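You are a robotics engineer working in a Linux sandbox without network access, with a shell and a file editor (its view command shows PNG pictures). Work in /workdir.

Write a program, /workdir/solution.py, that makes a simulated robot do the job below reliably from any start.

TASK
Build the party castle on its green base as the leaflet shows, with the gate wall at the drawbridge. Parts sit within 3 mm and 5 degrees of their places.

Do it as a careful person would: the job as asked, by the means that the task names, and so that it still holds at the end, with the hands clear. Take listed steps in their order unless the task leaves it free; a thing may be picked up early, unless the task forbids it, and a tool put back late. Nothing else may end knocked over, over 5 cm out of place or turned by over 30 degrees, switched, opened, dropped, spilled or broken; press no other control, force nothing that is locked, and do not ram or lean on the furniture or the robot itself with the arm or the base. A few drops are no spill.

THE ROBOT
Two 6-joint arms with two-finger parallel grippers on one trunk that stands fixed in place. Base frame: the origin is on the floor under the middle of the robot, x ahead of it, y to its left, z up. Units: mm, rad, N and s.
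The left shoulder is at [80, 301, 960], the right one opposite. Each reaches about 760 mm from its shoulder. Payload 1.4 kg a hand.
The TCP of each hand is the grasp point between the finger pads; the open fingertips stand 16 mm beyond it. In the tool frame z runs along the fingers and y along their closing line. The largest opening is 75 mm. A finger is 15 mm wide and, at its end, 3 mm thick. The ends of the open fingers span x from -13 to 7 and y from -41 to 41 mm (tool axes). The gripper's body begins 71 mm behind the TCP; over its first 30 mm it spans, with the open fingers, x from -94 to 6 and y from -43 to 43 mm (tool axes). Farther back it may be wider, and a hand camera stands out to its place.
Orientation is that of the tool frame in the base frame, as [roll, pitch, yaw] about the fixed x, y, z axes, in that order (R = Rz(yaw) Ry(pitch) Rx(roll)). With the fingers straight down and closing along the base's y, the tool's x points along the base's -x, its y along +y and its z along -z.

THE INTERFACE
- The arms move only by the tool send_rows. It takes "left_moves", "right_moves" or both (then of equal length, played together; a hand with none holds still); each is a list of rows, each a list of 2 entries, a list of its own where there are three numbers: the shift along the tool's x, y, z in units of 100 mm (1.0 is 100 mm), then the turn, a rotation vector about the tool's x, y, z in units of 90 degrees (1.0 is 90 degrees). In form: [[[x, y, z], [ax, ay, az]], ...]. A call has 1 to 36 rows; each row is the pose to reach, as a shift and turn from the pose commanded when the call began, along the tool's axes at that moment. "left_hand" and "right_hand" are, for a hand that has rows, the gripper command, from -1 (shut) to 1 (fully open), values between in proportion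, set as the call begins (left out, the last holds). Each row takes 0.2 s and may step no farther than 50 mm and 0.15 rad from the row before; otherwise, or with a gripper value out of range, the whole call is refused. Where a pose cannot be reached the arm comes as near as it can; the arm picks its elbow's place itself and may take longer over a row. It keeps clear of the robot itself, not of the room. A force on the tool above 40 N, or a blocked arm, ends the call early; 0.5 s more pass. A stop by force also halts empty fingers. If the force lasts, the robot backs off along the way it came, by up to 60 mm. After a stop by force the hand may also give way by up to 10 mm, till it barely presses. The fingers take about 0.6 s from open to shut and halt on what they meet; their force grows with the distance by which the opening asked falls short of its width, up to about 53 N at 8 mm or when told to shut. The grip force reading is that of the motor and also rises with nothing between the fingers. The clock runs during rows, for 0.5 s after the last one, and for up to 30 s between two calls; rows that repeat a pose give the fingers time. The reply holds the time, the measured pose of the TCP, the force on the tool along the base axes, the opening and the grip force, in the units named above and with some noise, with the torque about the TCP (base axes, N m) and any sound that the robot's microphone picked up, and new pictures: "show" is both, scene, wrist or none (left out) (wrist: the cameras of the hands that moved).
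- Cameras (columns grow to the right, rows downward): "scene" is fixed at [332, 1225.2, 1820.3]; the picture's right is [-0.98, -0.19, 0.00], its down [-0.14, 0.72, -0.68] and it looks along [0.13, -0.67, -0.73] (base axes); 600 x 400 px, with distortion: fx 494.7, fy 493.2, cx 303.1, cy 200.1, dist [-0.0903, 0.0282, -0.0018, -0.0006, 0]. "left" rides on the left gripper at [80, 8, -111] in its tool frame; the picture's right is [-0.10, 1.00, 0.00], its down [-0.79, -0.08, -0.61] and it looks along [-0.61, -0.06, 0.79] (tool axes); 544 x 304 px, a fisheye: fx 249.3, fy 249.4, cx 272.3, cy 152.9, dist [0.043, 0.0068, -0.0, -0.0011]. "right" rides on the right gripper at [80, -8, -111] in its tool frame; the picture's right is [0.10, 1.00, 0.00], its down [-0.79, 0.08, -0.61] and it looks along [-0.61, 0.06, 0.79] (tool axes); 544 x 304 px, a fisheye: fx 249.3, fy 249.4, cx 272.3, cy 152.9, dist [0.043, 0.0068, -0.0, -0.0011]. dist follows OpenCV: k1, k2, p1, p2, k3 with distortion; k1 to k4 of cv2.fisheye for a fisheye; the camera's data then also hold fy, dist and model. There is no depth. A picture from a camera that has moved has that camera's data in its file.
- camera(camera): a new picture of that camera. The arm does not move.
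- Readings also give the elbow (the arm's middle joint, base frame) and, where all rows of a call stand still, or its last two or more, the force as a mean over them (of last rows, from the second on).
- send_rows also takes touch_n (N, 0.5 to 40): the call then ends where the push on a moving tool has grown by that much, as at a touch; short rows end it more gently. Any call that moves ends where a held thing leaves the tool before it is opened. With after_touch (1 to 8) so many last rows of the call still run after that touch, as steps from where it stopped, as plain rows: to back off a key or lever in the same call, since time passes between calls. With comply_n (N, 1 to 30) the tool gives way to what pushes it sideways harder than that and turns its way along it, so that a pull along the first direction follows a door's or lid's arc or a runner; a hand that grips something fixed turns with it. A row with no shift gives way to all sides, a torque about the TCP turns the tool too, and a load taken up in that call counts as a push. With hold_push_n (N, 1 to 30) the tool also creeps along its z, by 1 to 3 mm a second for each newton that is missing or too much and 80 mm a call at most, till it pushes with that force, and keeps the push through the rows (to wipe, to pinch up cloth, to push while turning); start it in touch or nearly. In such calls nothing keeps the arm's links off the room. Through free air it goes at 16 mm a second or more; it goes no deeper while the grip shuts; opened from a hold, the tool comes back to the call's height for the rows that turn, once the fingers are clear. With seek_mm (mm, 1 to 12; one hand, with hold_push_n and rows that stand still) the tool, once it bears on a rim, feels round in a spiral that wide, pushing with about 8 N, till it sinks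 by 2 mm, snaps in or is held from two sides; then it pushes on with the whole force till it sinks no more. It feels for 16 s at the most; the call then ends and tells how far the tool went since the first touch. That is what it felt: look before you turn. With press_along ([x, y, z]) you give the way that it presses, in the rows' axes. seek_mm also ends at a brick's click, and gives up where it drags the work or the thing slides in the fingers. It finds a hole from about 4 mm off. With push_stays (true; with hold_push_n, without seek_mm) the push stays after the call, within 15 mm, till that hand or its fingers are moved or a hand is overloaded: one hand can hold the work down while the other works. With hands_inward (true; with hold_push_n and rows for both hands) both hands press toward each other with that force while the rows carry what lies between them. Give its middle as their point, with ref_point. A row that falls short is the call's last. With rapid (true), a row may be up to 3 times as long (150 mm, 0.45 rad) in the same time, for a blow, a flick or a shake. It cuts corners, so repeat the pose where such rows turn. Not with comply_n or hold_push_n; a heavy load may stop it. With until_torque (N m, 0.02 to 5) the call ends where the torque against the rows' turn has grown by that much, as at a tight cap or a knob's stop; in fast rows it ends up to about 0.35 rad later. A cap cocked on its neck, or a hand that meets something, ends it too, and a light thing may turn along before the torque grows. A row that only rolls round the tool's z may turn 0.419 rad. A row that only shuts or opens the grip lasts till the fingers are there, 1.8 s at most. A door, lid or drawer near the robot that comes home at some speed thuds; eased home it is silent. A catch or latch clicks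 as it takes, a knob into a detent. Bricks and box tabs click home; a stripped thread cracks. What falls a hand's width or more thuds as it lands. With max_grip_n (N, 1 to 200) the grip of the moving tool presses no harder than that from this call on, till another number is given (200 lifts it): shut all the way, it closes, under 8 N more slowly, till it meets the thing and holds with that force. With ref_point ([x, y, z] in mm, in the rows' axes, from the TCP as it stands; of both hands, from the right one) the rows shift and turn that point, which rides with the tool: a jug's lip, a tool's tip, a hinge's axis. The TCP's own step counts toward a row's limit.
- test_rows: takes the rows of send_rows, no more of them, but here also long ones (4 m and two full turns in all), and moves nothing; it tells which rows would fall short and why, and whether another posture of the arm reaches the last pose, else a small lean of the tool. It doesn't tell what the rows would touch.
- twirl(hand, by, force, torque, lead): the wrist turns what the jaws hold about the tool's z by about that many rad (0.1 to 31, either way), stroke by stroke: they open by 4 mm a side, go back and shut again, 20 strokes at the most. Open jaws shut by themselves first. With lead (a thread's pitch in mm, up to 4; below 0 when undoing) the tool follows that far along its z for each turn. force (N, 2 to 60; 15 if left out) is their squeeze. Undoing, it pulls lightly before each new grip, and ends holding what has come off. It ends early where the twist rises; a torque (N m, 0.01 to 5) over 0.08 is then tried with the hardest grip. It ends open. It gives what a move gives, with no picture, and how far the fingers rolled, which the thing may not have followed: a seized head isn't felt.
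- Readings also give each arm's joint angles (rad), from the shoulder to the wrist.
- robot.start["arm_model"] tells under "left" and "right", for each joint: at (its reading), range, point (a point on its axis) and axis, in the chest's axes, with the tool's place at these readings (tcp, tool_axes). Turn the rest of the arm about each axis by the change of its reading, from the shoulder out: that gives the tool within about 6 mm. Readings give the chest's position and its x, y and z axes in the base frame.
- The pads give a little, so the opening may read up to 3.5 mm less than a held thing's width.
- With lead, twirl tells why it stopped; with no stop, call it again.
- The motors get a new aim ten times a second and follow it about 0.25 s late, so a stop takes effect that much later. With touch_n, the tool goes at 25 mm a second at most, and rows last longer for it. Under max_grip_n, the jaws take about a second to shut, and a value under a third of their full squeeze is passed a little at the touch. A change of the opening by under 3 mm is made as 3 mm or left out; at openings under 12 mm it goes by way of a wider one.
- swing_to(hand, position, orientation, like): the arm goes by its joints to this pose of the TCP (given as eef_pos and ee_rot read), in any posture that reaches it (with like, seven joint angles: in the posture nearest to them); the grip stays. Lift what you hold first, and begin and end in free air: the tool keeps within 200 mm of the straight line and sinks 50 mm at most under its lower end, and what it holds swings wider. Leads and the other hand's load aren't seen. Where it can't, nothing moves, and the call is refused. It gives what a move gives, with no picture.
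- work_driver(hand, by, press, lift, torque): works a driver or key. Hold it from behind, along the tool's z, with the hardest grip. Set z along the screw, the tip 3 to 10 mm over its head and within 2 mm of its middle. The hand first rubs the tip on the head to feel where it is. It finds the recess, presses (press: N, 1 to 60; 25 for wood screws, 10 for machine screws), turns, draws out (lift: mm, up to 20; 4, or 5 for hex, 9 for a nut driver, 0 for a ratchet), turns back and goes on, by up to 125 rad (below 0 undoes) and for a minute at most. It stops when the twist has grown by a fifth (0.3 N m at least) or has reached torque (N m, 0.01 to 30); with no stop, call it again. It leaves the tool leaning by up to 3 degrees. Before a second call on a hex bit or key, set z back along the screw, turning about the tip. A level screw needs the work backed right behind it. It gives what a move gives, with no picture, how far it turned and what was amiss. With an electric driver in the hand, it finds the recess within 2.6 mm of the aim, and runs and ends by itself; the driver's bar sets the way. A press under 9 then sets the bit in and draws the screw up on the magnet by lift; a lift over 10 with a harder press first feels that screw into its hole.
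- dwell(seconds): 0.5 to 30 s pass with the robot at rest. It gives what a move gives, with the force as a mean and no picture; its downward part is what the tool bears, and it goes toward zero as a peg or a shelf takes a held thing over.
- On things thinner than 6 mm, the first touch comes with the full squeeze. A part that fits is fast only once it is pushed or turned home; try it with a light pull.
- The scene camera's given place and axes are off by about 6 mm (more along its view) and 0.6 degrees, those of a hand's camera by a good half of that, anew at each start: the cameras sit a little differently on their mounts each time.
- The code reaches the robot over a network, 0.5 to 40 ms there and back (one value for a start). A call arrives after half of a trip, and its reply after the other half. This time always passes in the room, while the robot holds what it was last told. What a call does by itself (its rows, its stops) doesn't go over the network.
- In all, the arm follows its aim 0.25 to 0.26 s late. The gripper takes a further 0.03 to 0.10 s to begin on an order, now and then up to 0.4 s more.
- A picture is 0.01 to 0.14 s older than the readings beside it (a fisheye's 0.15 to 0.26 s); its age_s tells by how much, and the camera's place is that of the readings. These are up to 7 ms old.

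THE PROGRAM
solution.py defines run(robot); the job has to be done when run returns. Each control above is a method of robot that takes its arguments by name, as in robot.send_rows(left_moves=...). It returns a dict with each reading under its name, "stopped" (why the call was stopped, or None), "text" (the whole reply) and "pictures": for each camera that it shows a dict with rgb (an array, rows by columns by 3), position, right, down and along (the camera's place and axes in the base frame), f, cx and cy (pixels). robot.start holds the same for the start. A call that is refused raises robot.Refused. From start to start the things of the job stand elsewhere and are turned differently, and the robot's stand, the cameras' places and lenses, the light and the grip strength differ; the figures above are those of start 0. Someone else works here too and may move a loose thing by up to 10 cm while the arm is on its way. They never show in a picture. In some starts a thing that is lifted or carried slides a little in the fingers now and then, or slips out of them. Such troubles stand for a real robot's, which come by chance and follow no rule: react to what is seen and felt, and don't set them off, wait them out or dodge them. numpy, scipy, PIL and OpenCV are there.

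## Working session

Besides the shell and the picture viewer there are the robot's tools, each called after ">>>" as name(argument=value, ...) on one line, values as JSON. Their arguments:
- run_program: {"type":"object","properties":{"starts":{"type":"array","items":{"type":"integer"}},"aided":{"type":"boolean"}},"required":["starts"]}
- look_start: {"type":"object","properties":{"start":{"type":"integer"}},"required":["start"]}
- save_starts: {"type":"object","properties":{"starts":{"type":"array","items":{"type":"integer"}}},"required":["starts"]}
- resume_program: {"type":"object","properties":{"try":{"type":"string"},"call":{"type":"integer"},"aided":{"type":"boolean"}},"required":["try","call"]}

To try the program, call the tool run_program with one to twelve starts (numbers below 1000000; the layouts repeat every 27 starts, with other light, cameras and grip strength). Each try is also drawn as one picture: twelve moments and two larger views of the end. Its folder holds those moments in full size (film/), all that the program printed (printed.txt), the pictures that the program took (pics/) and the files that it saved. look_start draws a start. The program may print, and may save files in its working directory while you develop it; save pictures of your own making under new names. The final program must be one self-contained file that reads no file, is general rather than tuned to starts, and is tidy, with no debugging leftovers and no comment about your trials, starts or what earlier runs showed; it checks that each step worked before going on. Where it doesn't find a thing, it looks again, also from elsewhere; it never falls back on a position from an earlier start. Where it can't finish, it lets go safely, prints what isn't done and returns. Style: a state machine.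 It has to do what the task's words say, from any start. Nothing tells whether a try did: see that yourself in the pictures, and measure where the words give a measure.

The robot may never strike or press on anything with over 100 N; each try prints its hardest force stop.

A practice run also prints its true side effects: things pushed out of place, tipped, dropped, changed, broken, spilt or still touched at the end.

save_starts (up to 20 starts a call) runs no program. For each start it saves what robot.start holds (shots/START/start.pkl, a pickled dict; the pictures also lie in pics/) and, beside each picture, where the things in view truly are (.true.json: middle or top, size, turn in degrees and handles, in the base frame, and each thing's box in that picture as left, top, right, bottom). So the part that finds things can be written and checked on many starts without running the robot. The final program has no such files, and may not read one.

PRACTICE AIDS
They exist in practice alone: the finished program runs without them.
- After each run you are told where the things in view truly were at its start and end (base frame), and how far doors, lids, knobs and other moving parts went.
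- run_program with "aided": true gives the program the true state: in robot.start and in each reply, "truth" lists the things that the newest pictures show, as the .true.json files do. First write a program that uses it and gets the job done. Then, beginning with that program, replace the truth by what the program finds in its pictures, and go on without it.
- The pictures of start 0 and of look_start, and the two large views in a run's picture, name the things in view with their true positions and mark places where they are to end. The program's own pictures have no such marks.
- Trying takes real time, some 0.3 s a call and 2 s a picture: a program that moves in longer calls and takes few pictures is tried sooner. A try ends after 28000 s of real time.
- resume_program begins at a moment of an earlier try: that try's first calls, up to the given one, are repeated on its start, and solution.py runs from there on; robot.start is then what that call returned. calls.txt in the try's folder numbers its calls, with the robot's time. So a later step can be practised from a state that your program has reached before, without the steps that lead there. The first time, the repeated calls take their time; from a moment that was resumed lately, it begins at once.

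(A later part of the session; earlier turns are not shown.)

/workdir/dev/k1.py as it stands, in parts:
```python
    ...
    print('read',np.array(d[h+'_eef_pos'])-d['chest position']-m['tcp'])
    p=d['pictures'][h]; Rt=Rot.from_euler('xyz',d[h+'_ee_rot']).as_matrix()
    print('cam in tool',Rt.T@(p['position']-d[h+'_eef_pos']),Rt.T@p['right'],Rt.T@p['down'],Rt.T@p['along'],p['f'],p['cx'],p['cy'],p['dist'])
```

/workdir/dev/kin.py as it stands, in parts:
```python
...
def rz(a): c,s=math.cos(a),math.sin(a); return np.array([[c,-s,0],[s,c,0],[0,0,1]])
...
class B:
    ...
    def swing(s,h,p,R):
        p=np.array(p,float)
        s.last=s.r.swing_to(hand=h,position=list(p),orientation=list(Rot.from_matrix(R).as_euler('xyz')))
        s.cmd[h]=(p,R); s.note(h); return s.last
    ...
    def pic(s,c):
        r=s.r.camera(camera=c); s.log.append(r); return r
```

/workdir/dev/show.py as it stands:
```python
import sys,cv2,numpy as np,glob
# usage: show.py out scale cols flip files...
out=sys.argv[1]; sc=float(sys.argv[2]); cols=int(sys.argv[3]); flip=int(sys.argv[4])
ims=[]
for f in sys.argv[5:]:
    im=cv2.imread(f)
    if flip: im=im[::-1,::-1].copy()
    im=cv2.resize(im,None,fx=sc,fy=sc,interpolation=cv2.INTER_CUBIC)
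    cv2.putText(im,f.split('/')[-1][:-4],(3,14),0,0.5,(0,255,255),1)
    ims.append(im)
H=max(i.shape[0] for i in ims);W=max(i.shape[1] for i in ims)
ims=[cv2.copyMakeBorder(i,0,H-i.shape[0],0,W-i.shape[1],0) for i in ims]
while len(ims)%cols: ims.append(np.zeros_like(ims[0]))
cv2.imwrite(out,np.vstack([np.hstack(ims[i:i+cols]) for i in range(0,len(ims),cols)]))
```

>>> run_program(starts=[0], aided=true)

```text
start 0: the program ran to its end; ended at 74 s after 32 calls; force stops 0; side effects: none; picture: runs/005_start0/film.png
truly, at the start (base frame, mm): castle base middle [500.0, 100.0, 739.0], turned -90.0 degrees; castle tower middle [474.0, 573.0, 785.0], turned 91.0 degrees; castle wall middle [511.0, -155.0, 770.0], turned -90.0 degrees; tower roof middle [436.0, 648.0, 757.0], turned 170.0 degrees; castle flag middle [387.0, 313.0, 769.0], turned -90.0 degrees; castle tower middle [490.0, 486.0, 794.0], turned 140.0 degrees; castle wall middle [387.0, -155.0, 770.0], turned -90.0 degrees; tower roof middle [402.0, -300.0, 766.0], turned -147.0 degrees; castle flag middle [449.0, 313.0, 769.0], turned -90.0 degrees; castle tower middle [513.0, 633.0, 752.0], turned 13.0 degrees; castle wall middle [573.0, -155.0, 770.0], turned -90.0 degrees; tower roof middle [680.0, -348.0, 757.0], turned -140.0 degrees; castle flag middle [511.0, 313.0, 769.0], turned -90.0 degrees; castle tower middle [604.0, 404.0, 794.0], turned -18.0 degrees; gate wall middle [449.0, -155.0, 778.0], turned -90.0 degrees; tower roof middle [327.0, 205.0, 757.0], turned -148.0 degrees
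truly, at the end (base frame, mm): castle base middle [500.0, 100.0, 739.0], turned -90.0 degrees; castle tower middle [474.0, 573.0, 785.0], turned 91.0 degrees; castle wall middle [511.0, -155.0, 770.0], turned -90.0 degrees; tower roof middle [436.0, 648.0, 757.0], turned 170.0 degrees; castle flag middle [387.0, 313.0, 769.0], turned -90.0 degrees; castle tower middle [490.0, 486.0, 794.0], turned 140.0 degrees; castle wall middle [387.0, -155.0, 770.0], turned -90.0 degrees; tower roof middle [402.0, -300.0, 766.0], turned -147.0 degrees; castle flag middle [449.0, 313.0, 769.0], turned -90.0 degrees; castle tower middle [513.0, 633.0, 752.0], turned 13.0 degrees; castle wall middle [573.0, -155.0, 770.0], turned -90.0 degrees; tower roof middle [680.0, -348.0, 757.0], turned -140.0 degrees; castle flag middle [511.0, 313.0, 769.0], turned -90.0 degrees; castle tower middle [604.0, 404.0, 794.0], turned -18.0 degrees; gate wall middle [449.0, -155.0, 778.0], turned -90.0 degrees; tower roof middle [327.0, 205.0, 757.0], turned -148.0 degrees
 [-0.61  1.21 -0.27] F [1.6, 0.6, -3.2] dq [ -6.1  19.6   6.8  -7.4 -13.6  -7.8] w 74.9 None t 36.5
l [480. 470. 920.] err [-0.5  0.2  4.8] [ 1.05 -0.91  0.61] F [-8.6, -3.8, -2.5] dq [  3.4 -26.5  26.  -19.9  14.2  10.9] w 74.9 None t 38.7
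l [490. 486. 890.] err [ -2.9  -2.3 -11.3] [-1.25  1.65 -0.61] F [5.4, 2.7, -0.2] dq [ -1.8  26.4  -4.1  11.  -13.5  -8.2] w 74.9 None t 40.2
l [450. 640. 900.] err [-1.6  1.9  7.5] [ 1.13 -0.69  0.76] F [-10.0, -8.0, -2.9] dq [ -2.1 -30.6  29.3 -20.3  10.5   8. ] w 74.9 None t 42.1
l [480. 660. 860.] err [ 0.2  0.  13.6] [ 0.03 -0.99 -0.66] F [-2.4, -2.0, 2.1] dq [ -4.  -25.7  -3.6  13.  -16.1  -9.5] w 74.9 None t 43.9
l [400. 500. 940.] err [-0.2  3.  -8.7] [0.33 0.86 0.89] F [8.2, 5.2, 1.8] dq [ -3.1  17.6   7.5 -14.8  12.3  12.5] w 74.9 None t 46.6
l [300. 400. 960.] err [-1.6  1.5 -0.7] [0.09 0.63 0.84] F [4.7, 1.4, 1.9] dq [-5.7  6.4 -2.4  5.9  5.1  8.9] w 74.9 None t 48.6
r [ 400. -200.  940.] err [-2.  -0.7  2.6] [ 0.09 -0.4   0.72] F [-7.9, -1.4, -3.2] dq [  1.  -16.   12.3  -3.5   0.1 -11.6] w 74.9 None t 50.7
r [ 400. -155.  860.] err [-0.8  0.1 -3.8] [0.08 1.52 0.51] F [6.6, 1.4, -0.1] dq [ -3.7  23.9 -19.1  18.6 -13.1 -10.7] w 74.9 None t 52.5
r [ 420. -155.  860.] err [ 0.5 -4.2  3.2] [-0.49 -0.76 -1.23] F [-6.9, -3.4, -0.7] dq [ -5.3 -15.8  11.3  -5.3  15.5  13.9] w 74.9 None t 55.0
r [ 420. -155.  860.] err [ 2.  -3.8  2.5] [-0.32 -0.71 -1.11] F [-1.6, -1.0, 0.1] dq [-6.7 -9.4  4.7 -6.2 11.1 12. ] w 74.9 None t 57.5
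r [ 440. -155.  860.] err [-1.4 -1.6  2.2] [-0.72 -0.41 -0.49] F [-5.1, -0.8, 0.9] dq [  2.9 -16.2  14.   -7.5  14.5  12.3] w 74.9 None t 59.3
r [ 440. -155.  900.] err [-1.4 -1.3  0.2] [ 0.52 -0.06  0.52] F [-5.8, -3.3, -1.8] dq [ -4.7 -11.7  17.   -8.4  -9.9 -12.6] w 74.9 None t 61.6
unreachable [440.  50. 900.]
r [480.  80. 860.] err [-3.5 -2.2  6.5] [-0.09  0.2   0.86] F [-5.5, -5.4, -0.2] dq [ -0.3 -21.4  12.4  13.1  -8.6 -12.7] w 74.9 None t 64.2
r [ 400. -250.  900.] err [ 2.3  1.4 -7. ] [0.09 0.69 0.49] F [8.0, 0.4, 0.1] dq [ 2.5 27.  -9.9 -5.4 -3.1 -6.1] w 74.9 None t 67.1
r [ 402. -300.  820.] err [3.3 2.8 5.8] [ 0.09 -0.69 -0.21] F [0.7, 0.8, 2.0] dq [  6.2  -9.8 -12.1  10.   -1.5   9.7] w 74.9 None t 68.8
r [ 402. -300.  815.] err [-2.2  2.1 -4.9] [ 0.21  1.38 -0.27] F [4.2, 1.2, -1.8] dq [ 6.9 17.5 -9.3 15.9  4.4 11.3] w 74.9 None t 71.2
r [ 400. -250.  950.] err [-0.2 -3.5  3.1] [-0.38 -0.92  0.32] F [-6.1, -2.2, -2.2] dq [ -4.6 -18.   11.1  -8.2   8.4 -10.2] w 74.9 None t 73.5
```

```bash
cd /workdir; F=($(ls runs/005_start0/pics/*.png | grep -v 000_)); python3 dev/show.py viz/a.png 1.0 3 1 ${F[@]:0:18};python3 dev/show.py viz/b.png 1.0 3 1 ${F[@]:18:15}
```

```text
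(no output)
```

View /workdir/viz/a.png

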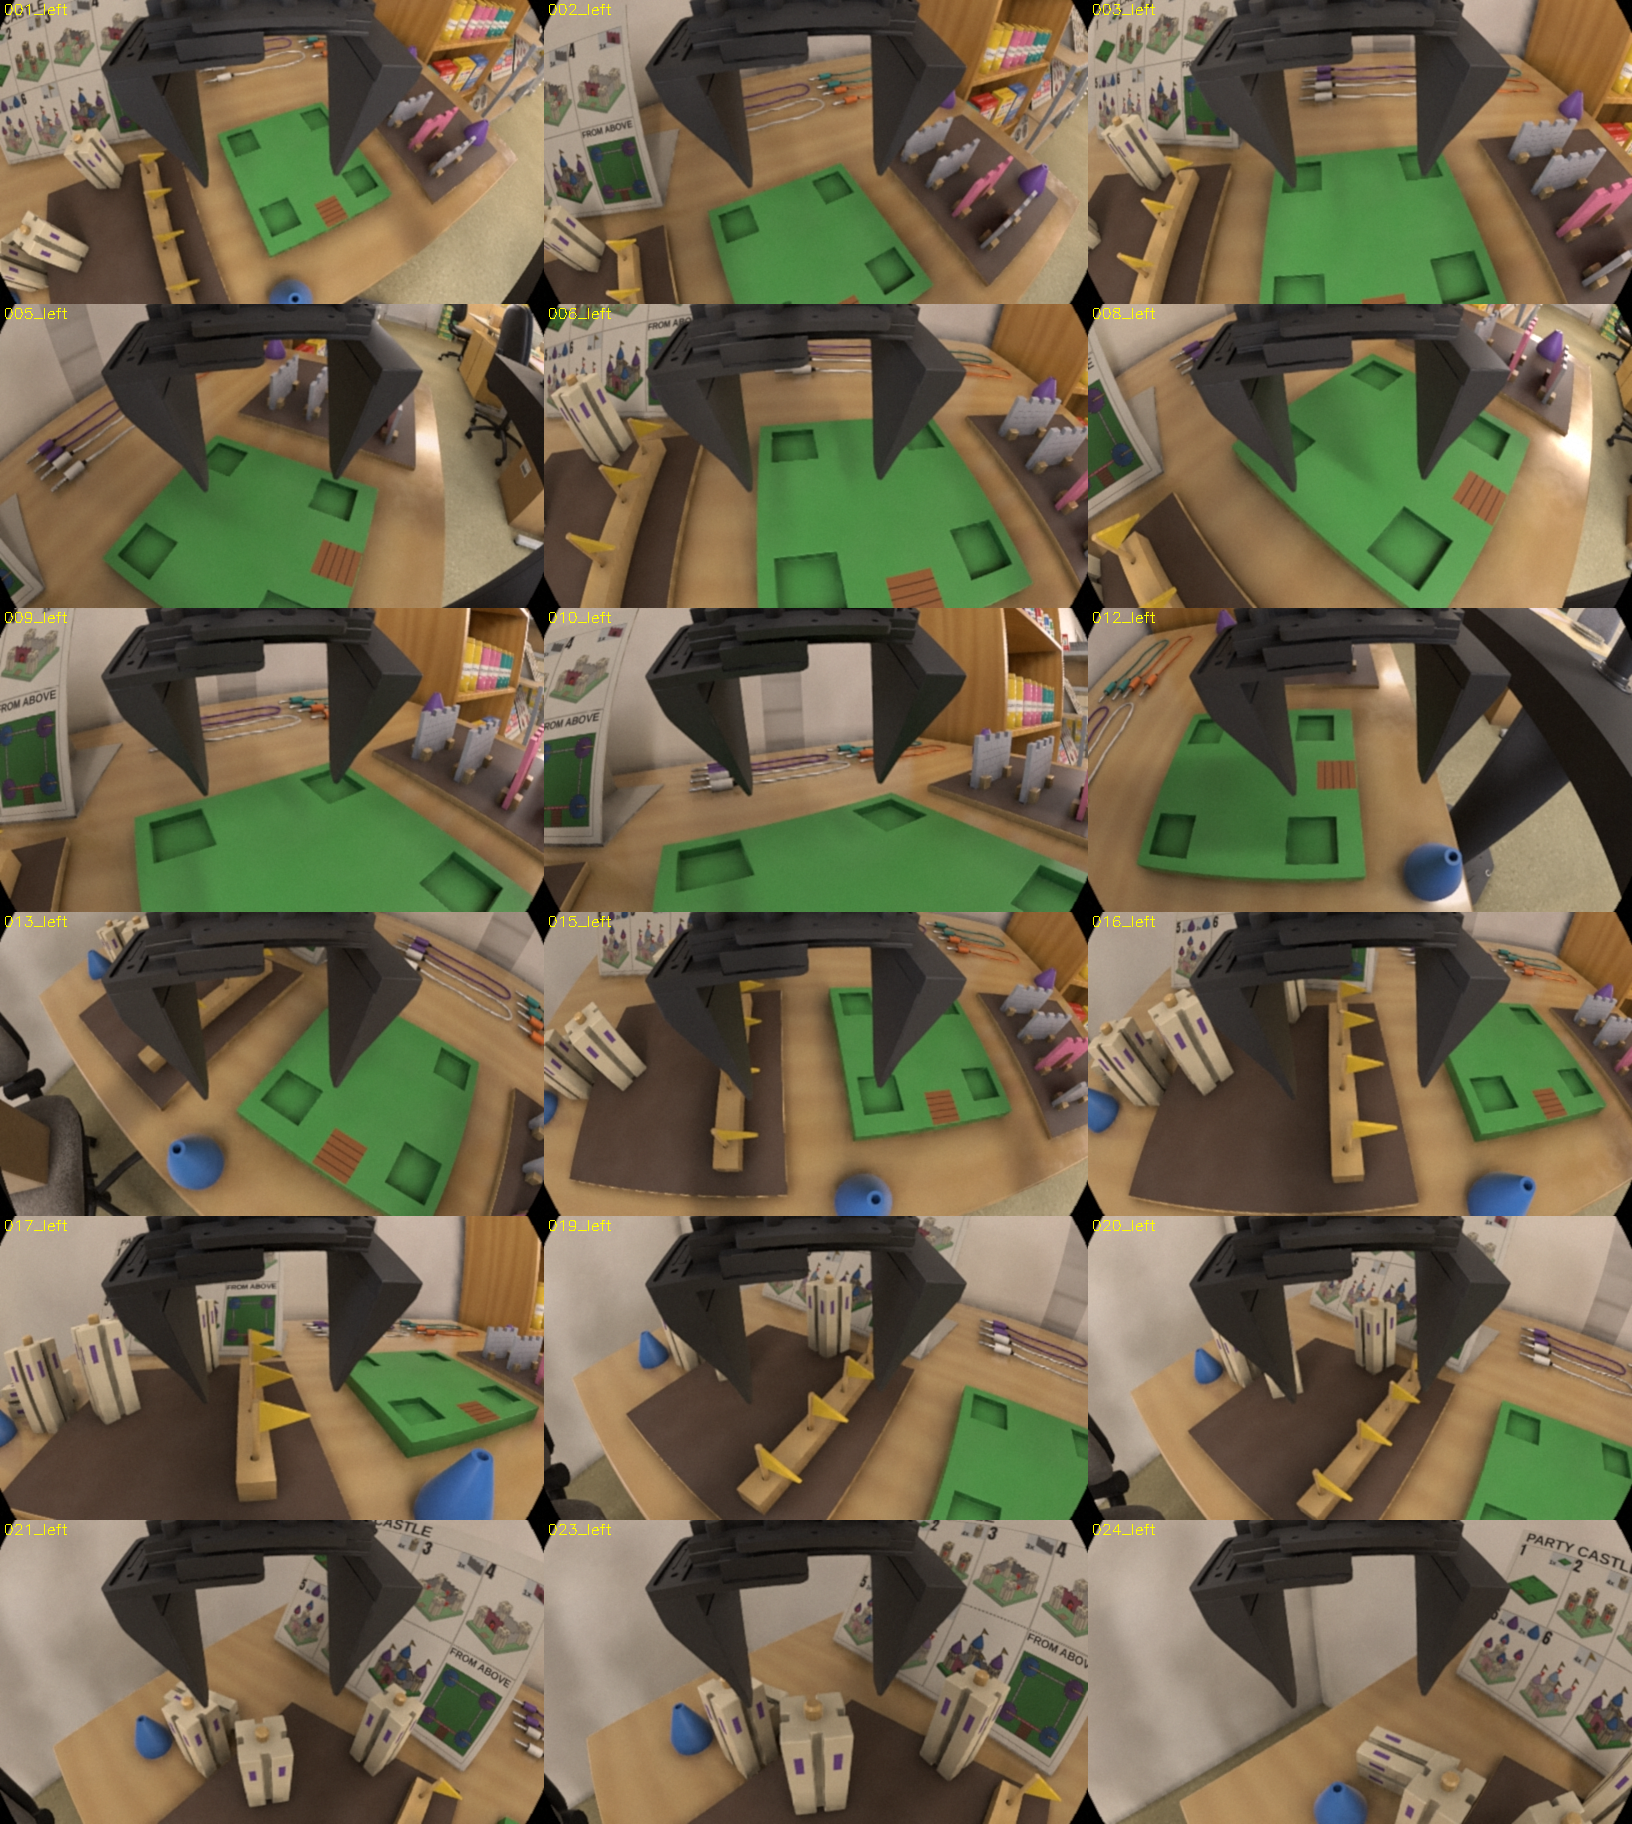

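View /workdir/viz/b.png

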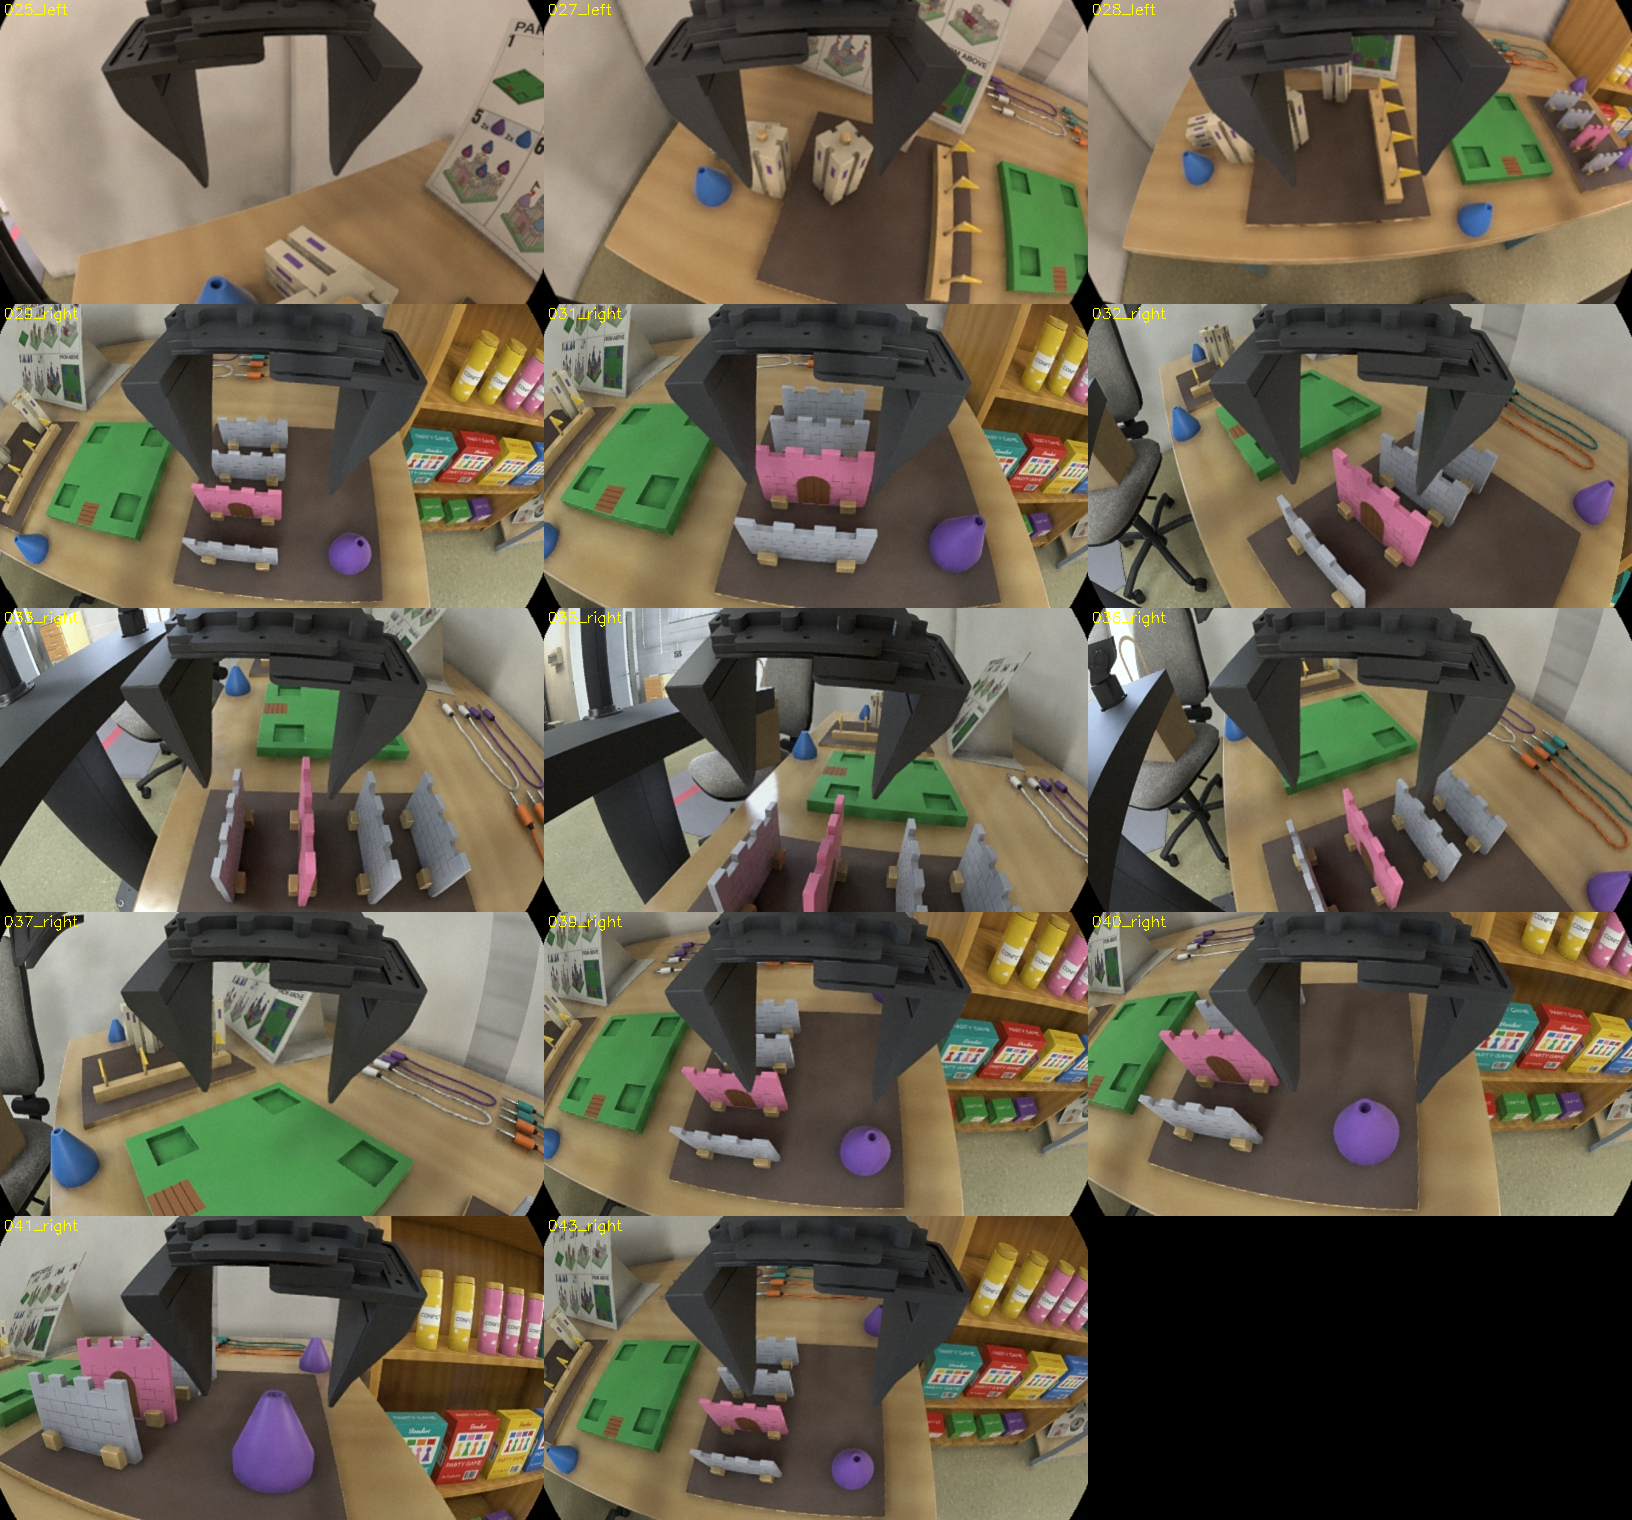

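```bash
cd /workdir; cat > dev/crop.py <<'E'
import sys,cv2,numpy as np
# crop.py out size cols file:x:y:w ...  (coords in flipped image)
out=sys.argv[1]; S=int(sys.argv[2]); cols=int(sys.argv[3]); ims=[]
for a in sys.argv[4:]:
    f,x,y,w=a.split(':');x,y,w=int(x),int(y),int(w)
    im=cv2.imread(f)
    if 'scene' not in f: im=im[::-1,::-1]
    im=cv2.copyMakeBorder(im,w,w,w,w,0)
    c=im[y+w-w//2:y+w+w//2,x+w-w//2:x+w+w//2]
    ims.append(cv2.resize(c,(S,S),interpolation=cv2.INTER_CUBIC))
while len(ims)%cols: ims.append(np.zeros_like(ims[0]))
cv2.imwrite(out,np.vstack([np.hstack(ims[i:i+cols]) for i in range(0,len(ims),cols)]))
E
P=runs/005_start0/pics; python3 dev/crop.py viz/a.png 500 3 $P/023_left.png:272:230:140 $P/041_right.png:272:225:130 $P/041_right.png:100:190:170 $P/017_left.png:272:215:120 $P/008_left.png:322:240:110 $P/017_left.png:90:160:140 $P/033_right.png:280:220:170 $P/025_left.png:320:250:160 runs/003_start0/pics/010_left.png:110:240:130
```

```text
(no output)
```

View /workdir/viz/a.png

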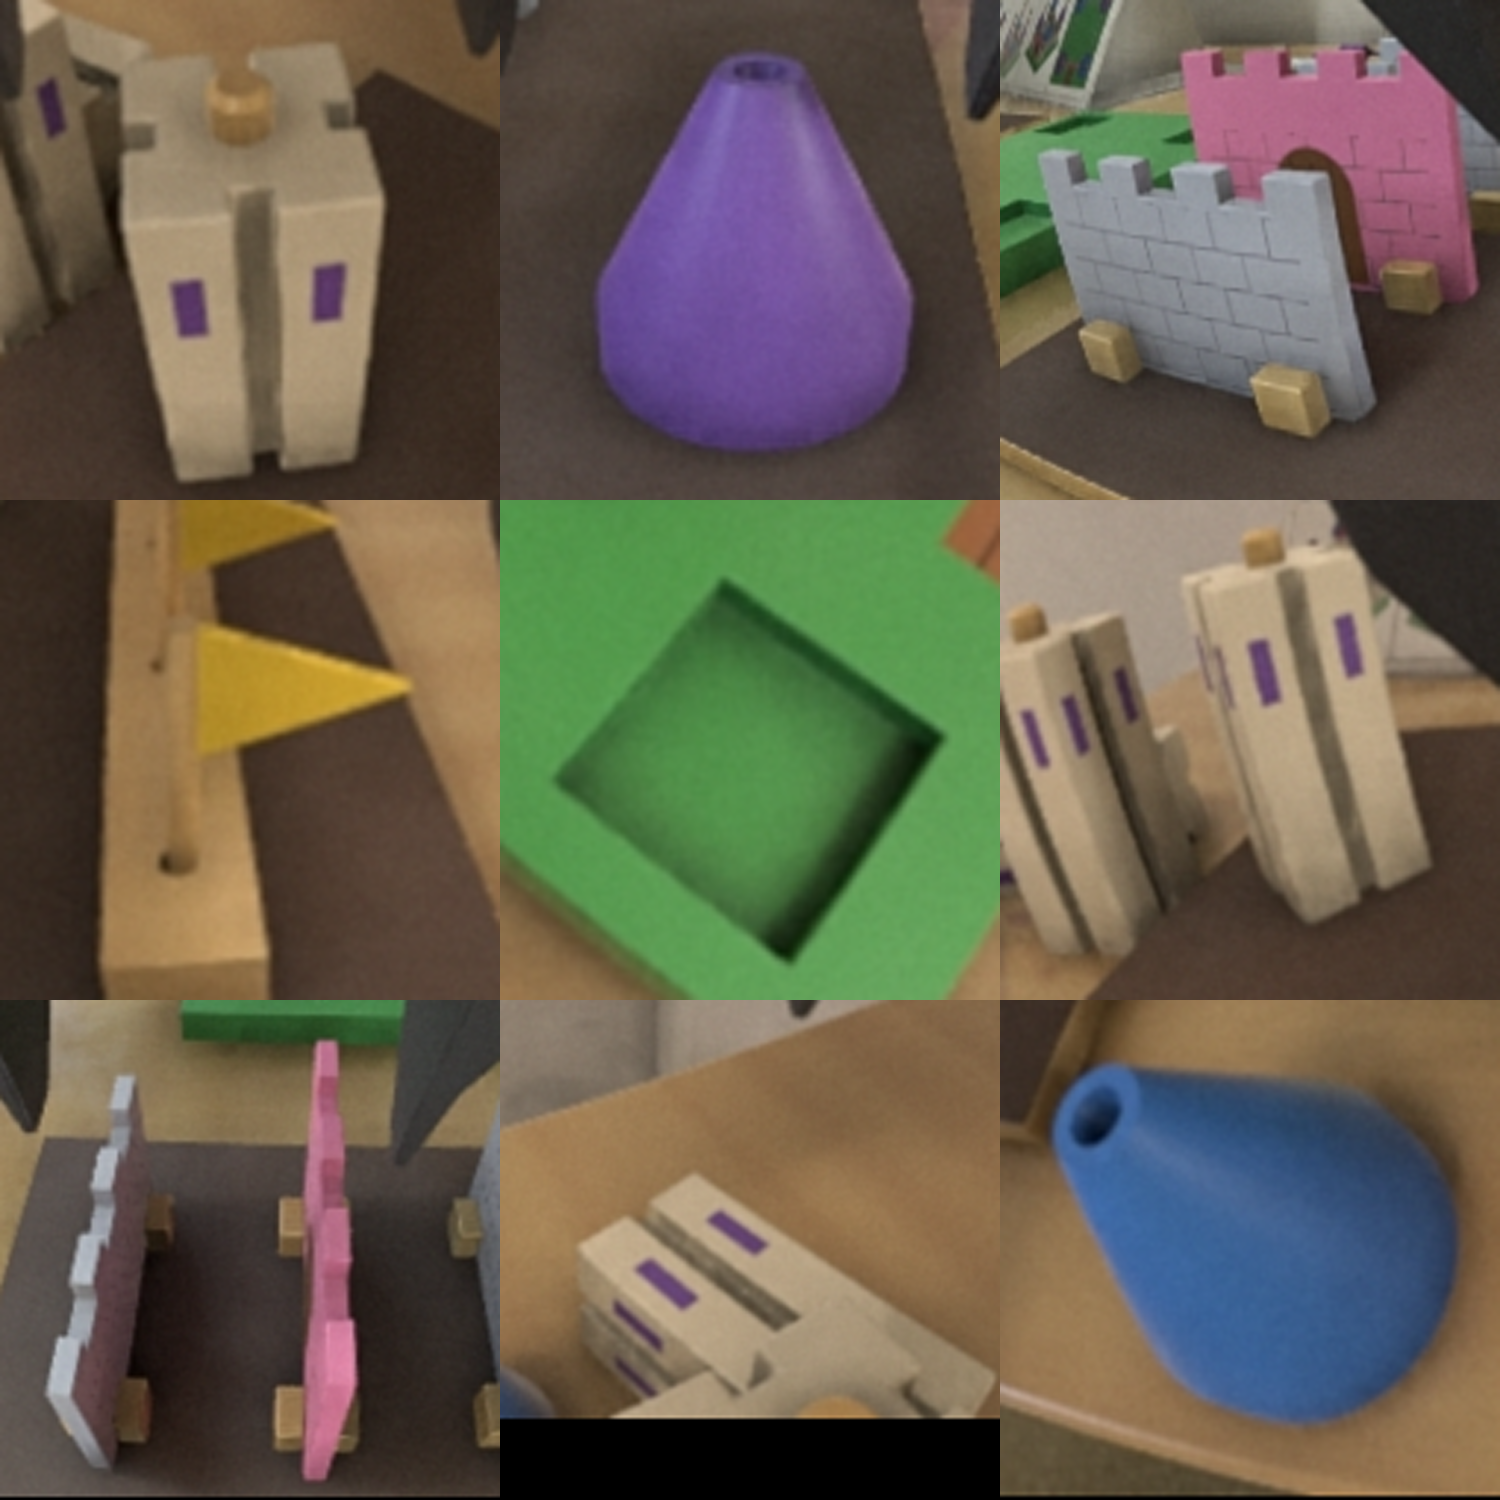

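```bash
cd /workdir; cat > dev/v1.py <<'E'
from kin import *
import json
from scipy.optimize import least_squares
class View:
    def __init__(s,pic):
        s.rgb=pic['rgb']; s.p=np.array(pic['position'],float)
        M=np.array([pic['right'],pic['down'],pic['along']],float).T
        u,_,vt=np.linalg.svd(M); s.R=u@vt
        s.f=np.array([pic['f'],pic['fy']]); s.c=np.array([pic['cx'],pic['cy']]); s.k=np.array(pic['dist'])
        s.p0=s.p.copy(); s.R0=s.R.copy()
    def proj(s,X):
        Y=(np.asarray(X,float)-s.p)@s.R
        r=np.hypot(Y[...,0],Y[...,1])+1e-9; t=np.arctan2(r,Y[...,2]); t2=t*t
        td=t*(1+t2*(s.k[0]+t2*(s.k[1]+t2*(s.k[2]+t2*s.k[3]))))
        return Y[...,:2]*(td/r)[...,None]*s.f+s.c
    def ray(s,uv):
        m=(np.asarray(uv,float)-s.c)/s.f; td=np.linalg.norm(m,axis=-1)+1e-12; t=td.copy()
        for _ in range(6):
            t2=t*t; t=td/(1+t2*(s.k[0]+t2*(s.k[1]+t2*(s.k[2]+t2*s.k[3]))))
        return np.concatenate([m*(np.sin(t)/td)[...,None],np.cos(t)[...,None]],-1)@s.R.T
    def plane(s,uv,z):
        d=s.ray(uv); return s.p+d*((z-s.p[2])/d[...,2])[...,None]
def rect(v,c,yaw,z,half=140,res=4):
    g=np.arange(-half*res,half*res)/res
    x,y=np.meshgrid(g,-g); P=np.stack([x,y,0*x],-1)@rz(yaw*D).T+[c[0],c[1],z]
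    uv=v.proj(P).astype(np.float32)
    return cv2.remap(v.rgb,uv[...,0],uv[...,1],cv2.INTER_CUBIC)
def views(run):
    L=pickle.load(open(f'runs/{run}/log.pkl','rb')); out=[]
    for r in L:
        for h,p in r['pictures'].items():
            if h=='scene': continue
            v=View(p); v.hand=h; v.reply=r; out.append(v)
    return out
if __name__=='__main__':
    V=views('005_start0')
    ims=[]
    for i in [0,2,3,8,9,10,21,24,25]:
        im=rect(V[i],(500,100),-90,748,res=2)
        cv2.rectangle(im,(280-210,280-220),(280+210,280+220),(255,0,0),1)
        cv2.putText(im,str(i),(5,20),0,.7,(255,255,0),2)
        ims.append(im)
    cv2.imwrite('viz/a.png',np.vstack([np.hstack(ims[i:i+3]) for i in (0,3,6)])[:,:,::-1])
E
python3 dev/v1.py
```

```text
(no output)
```

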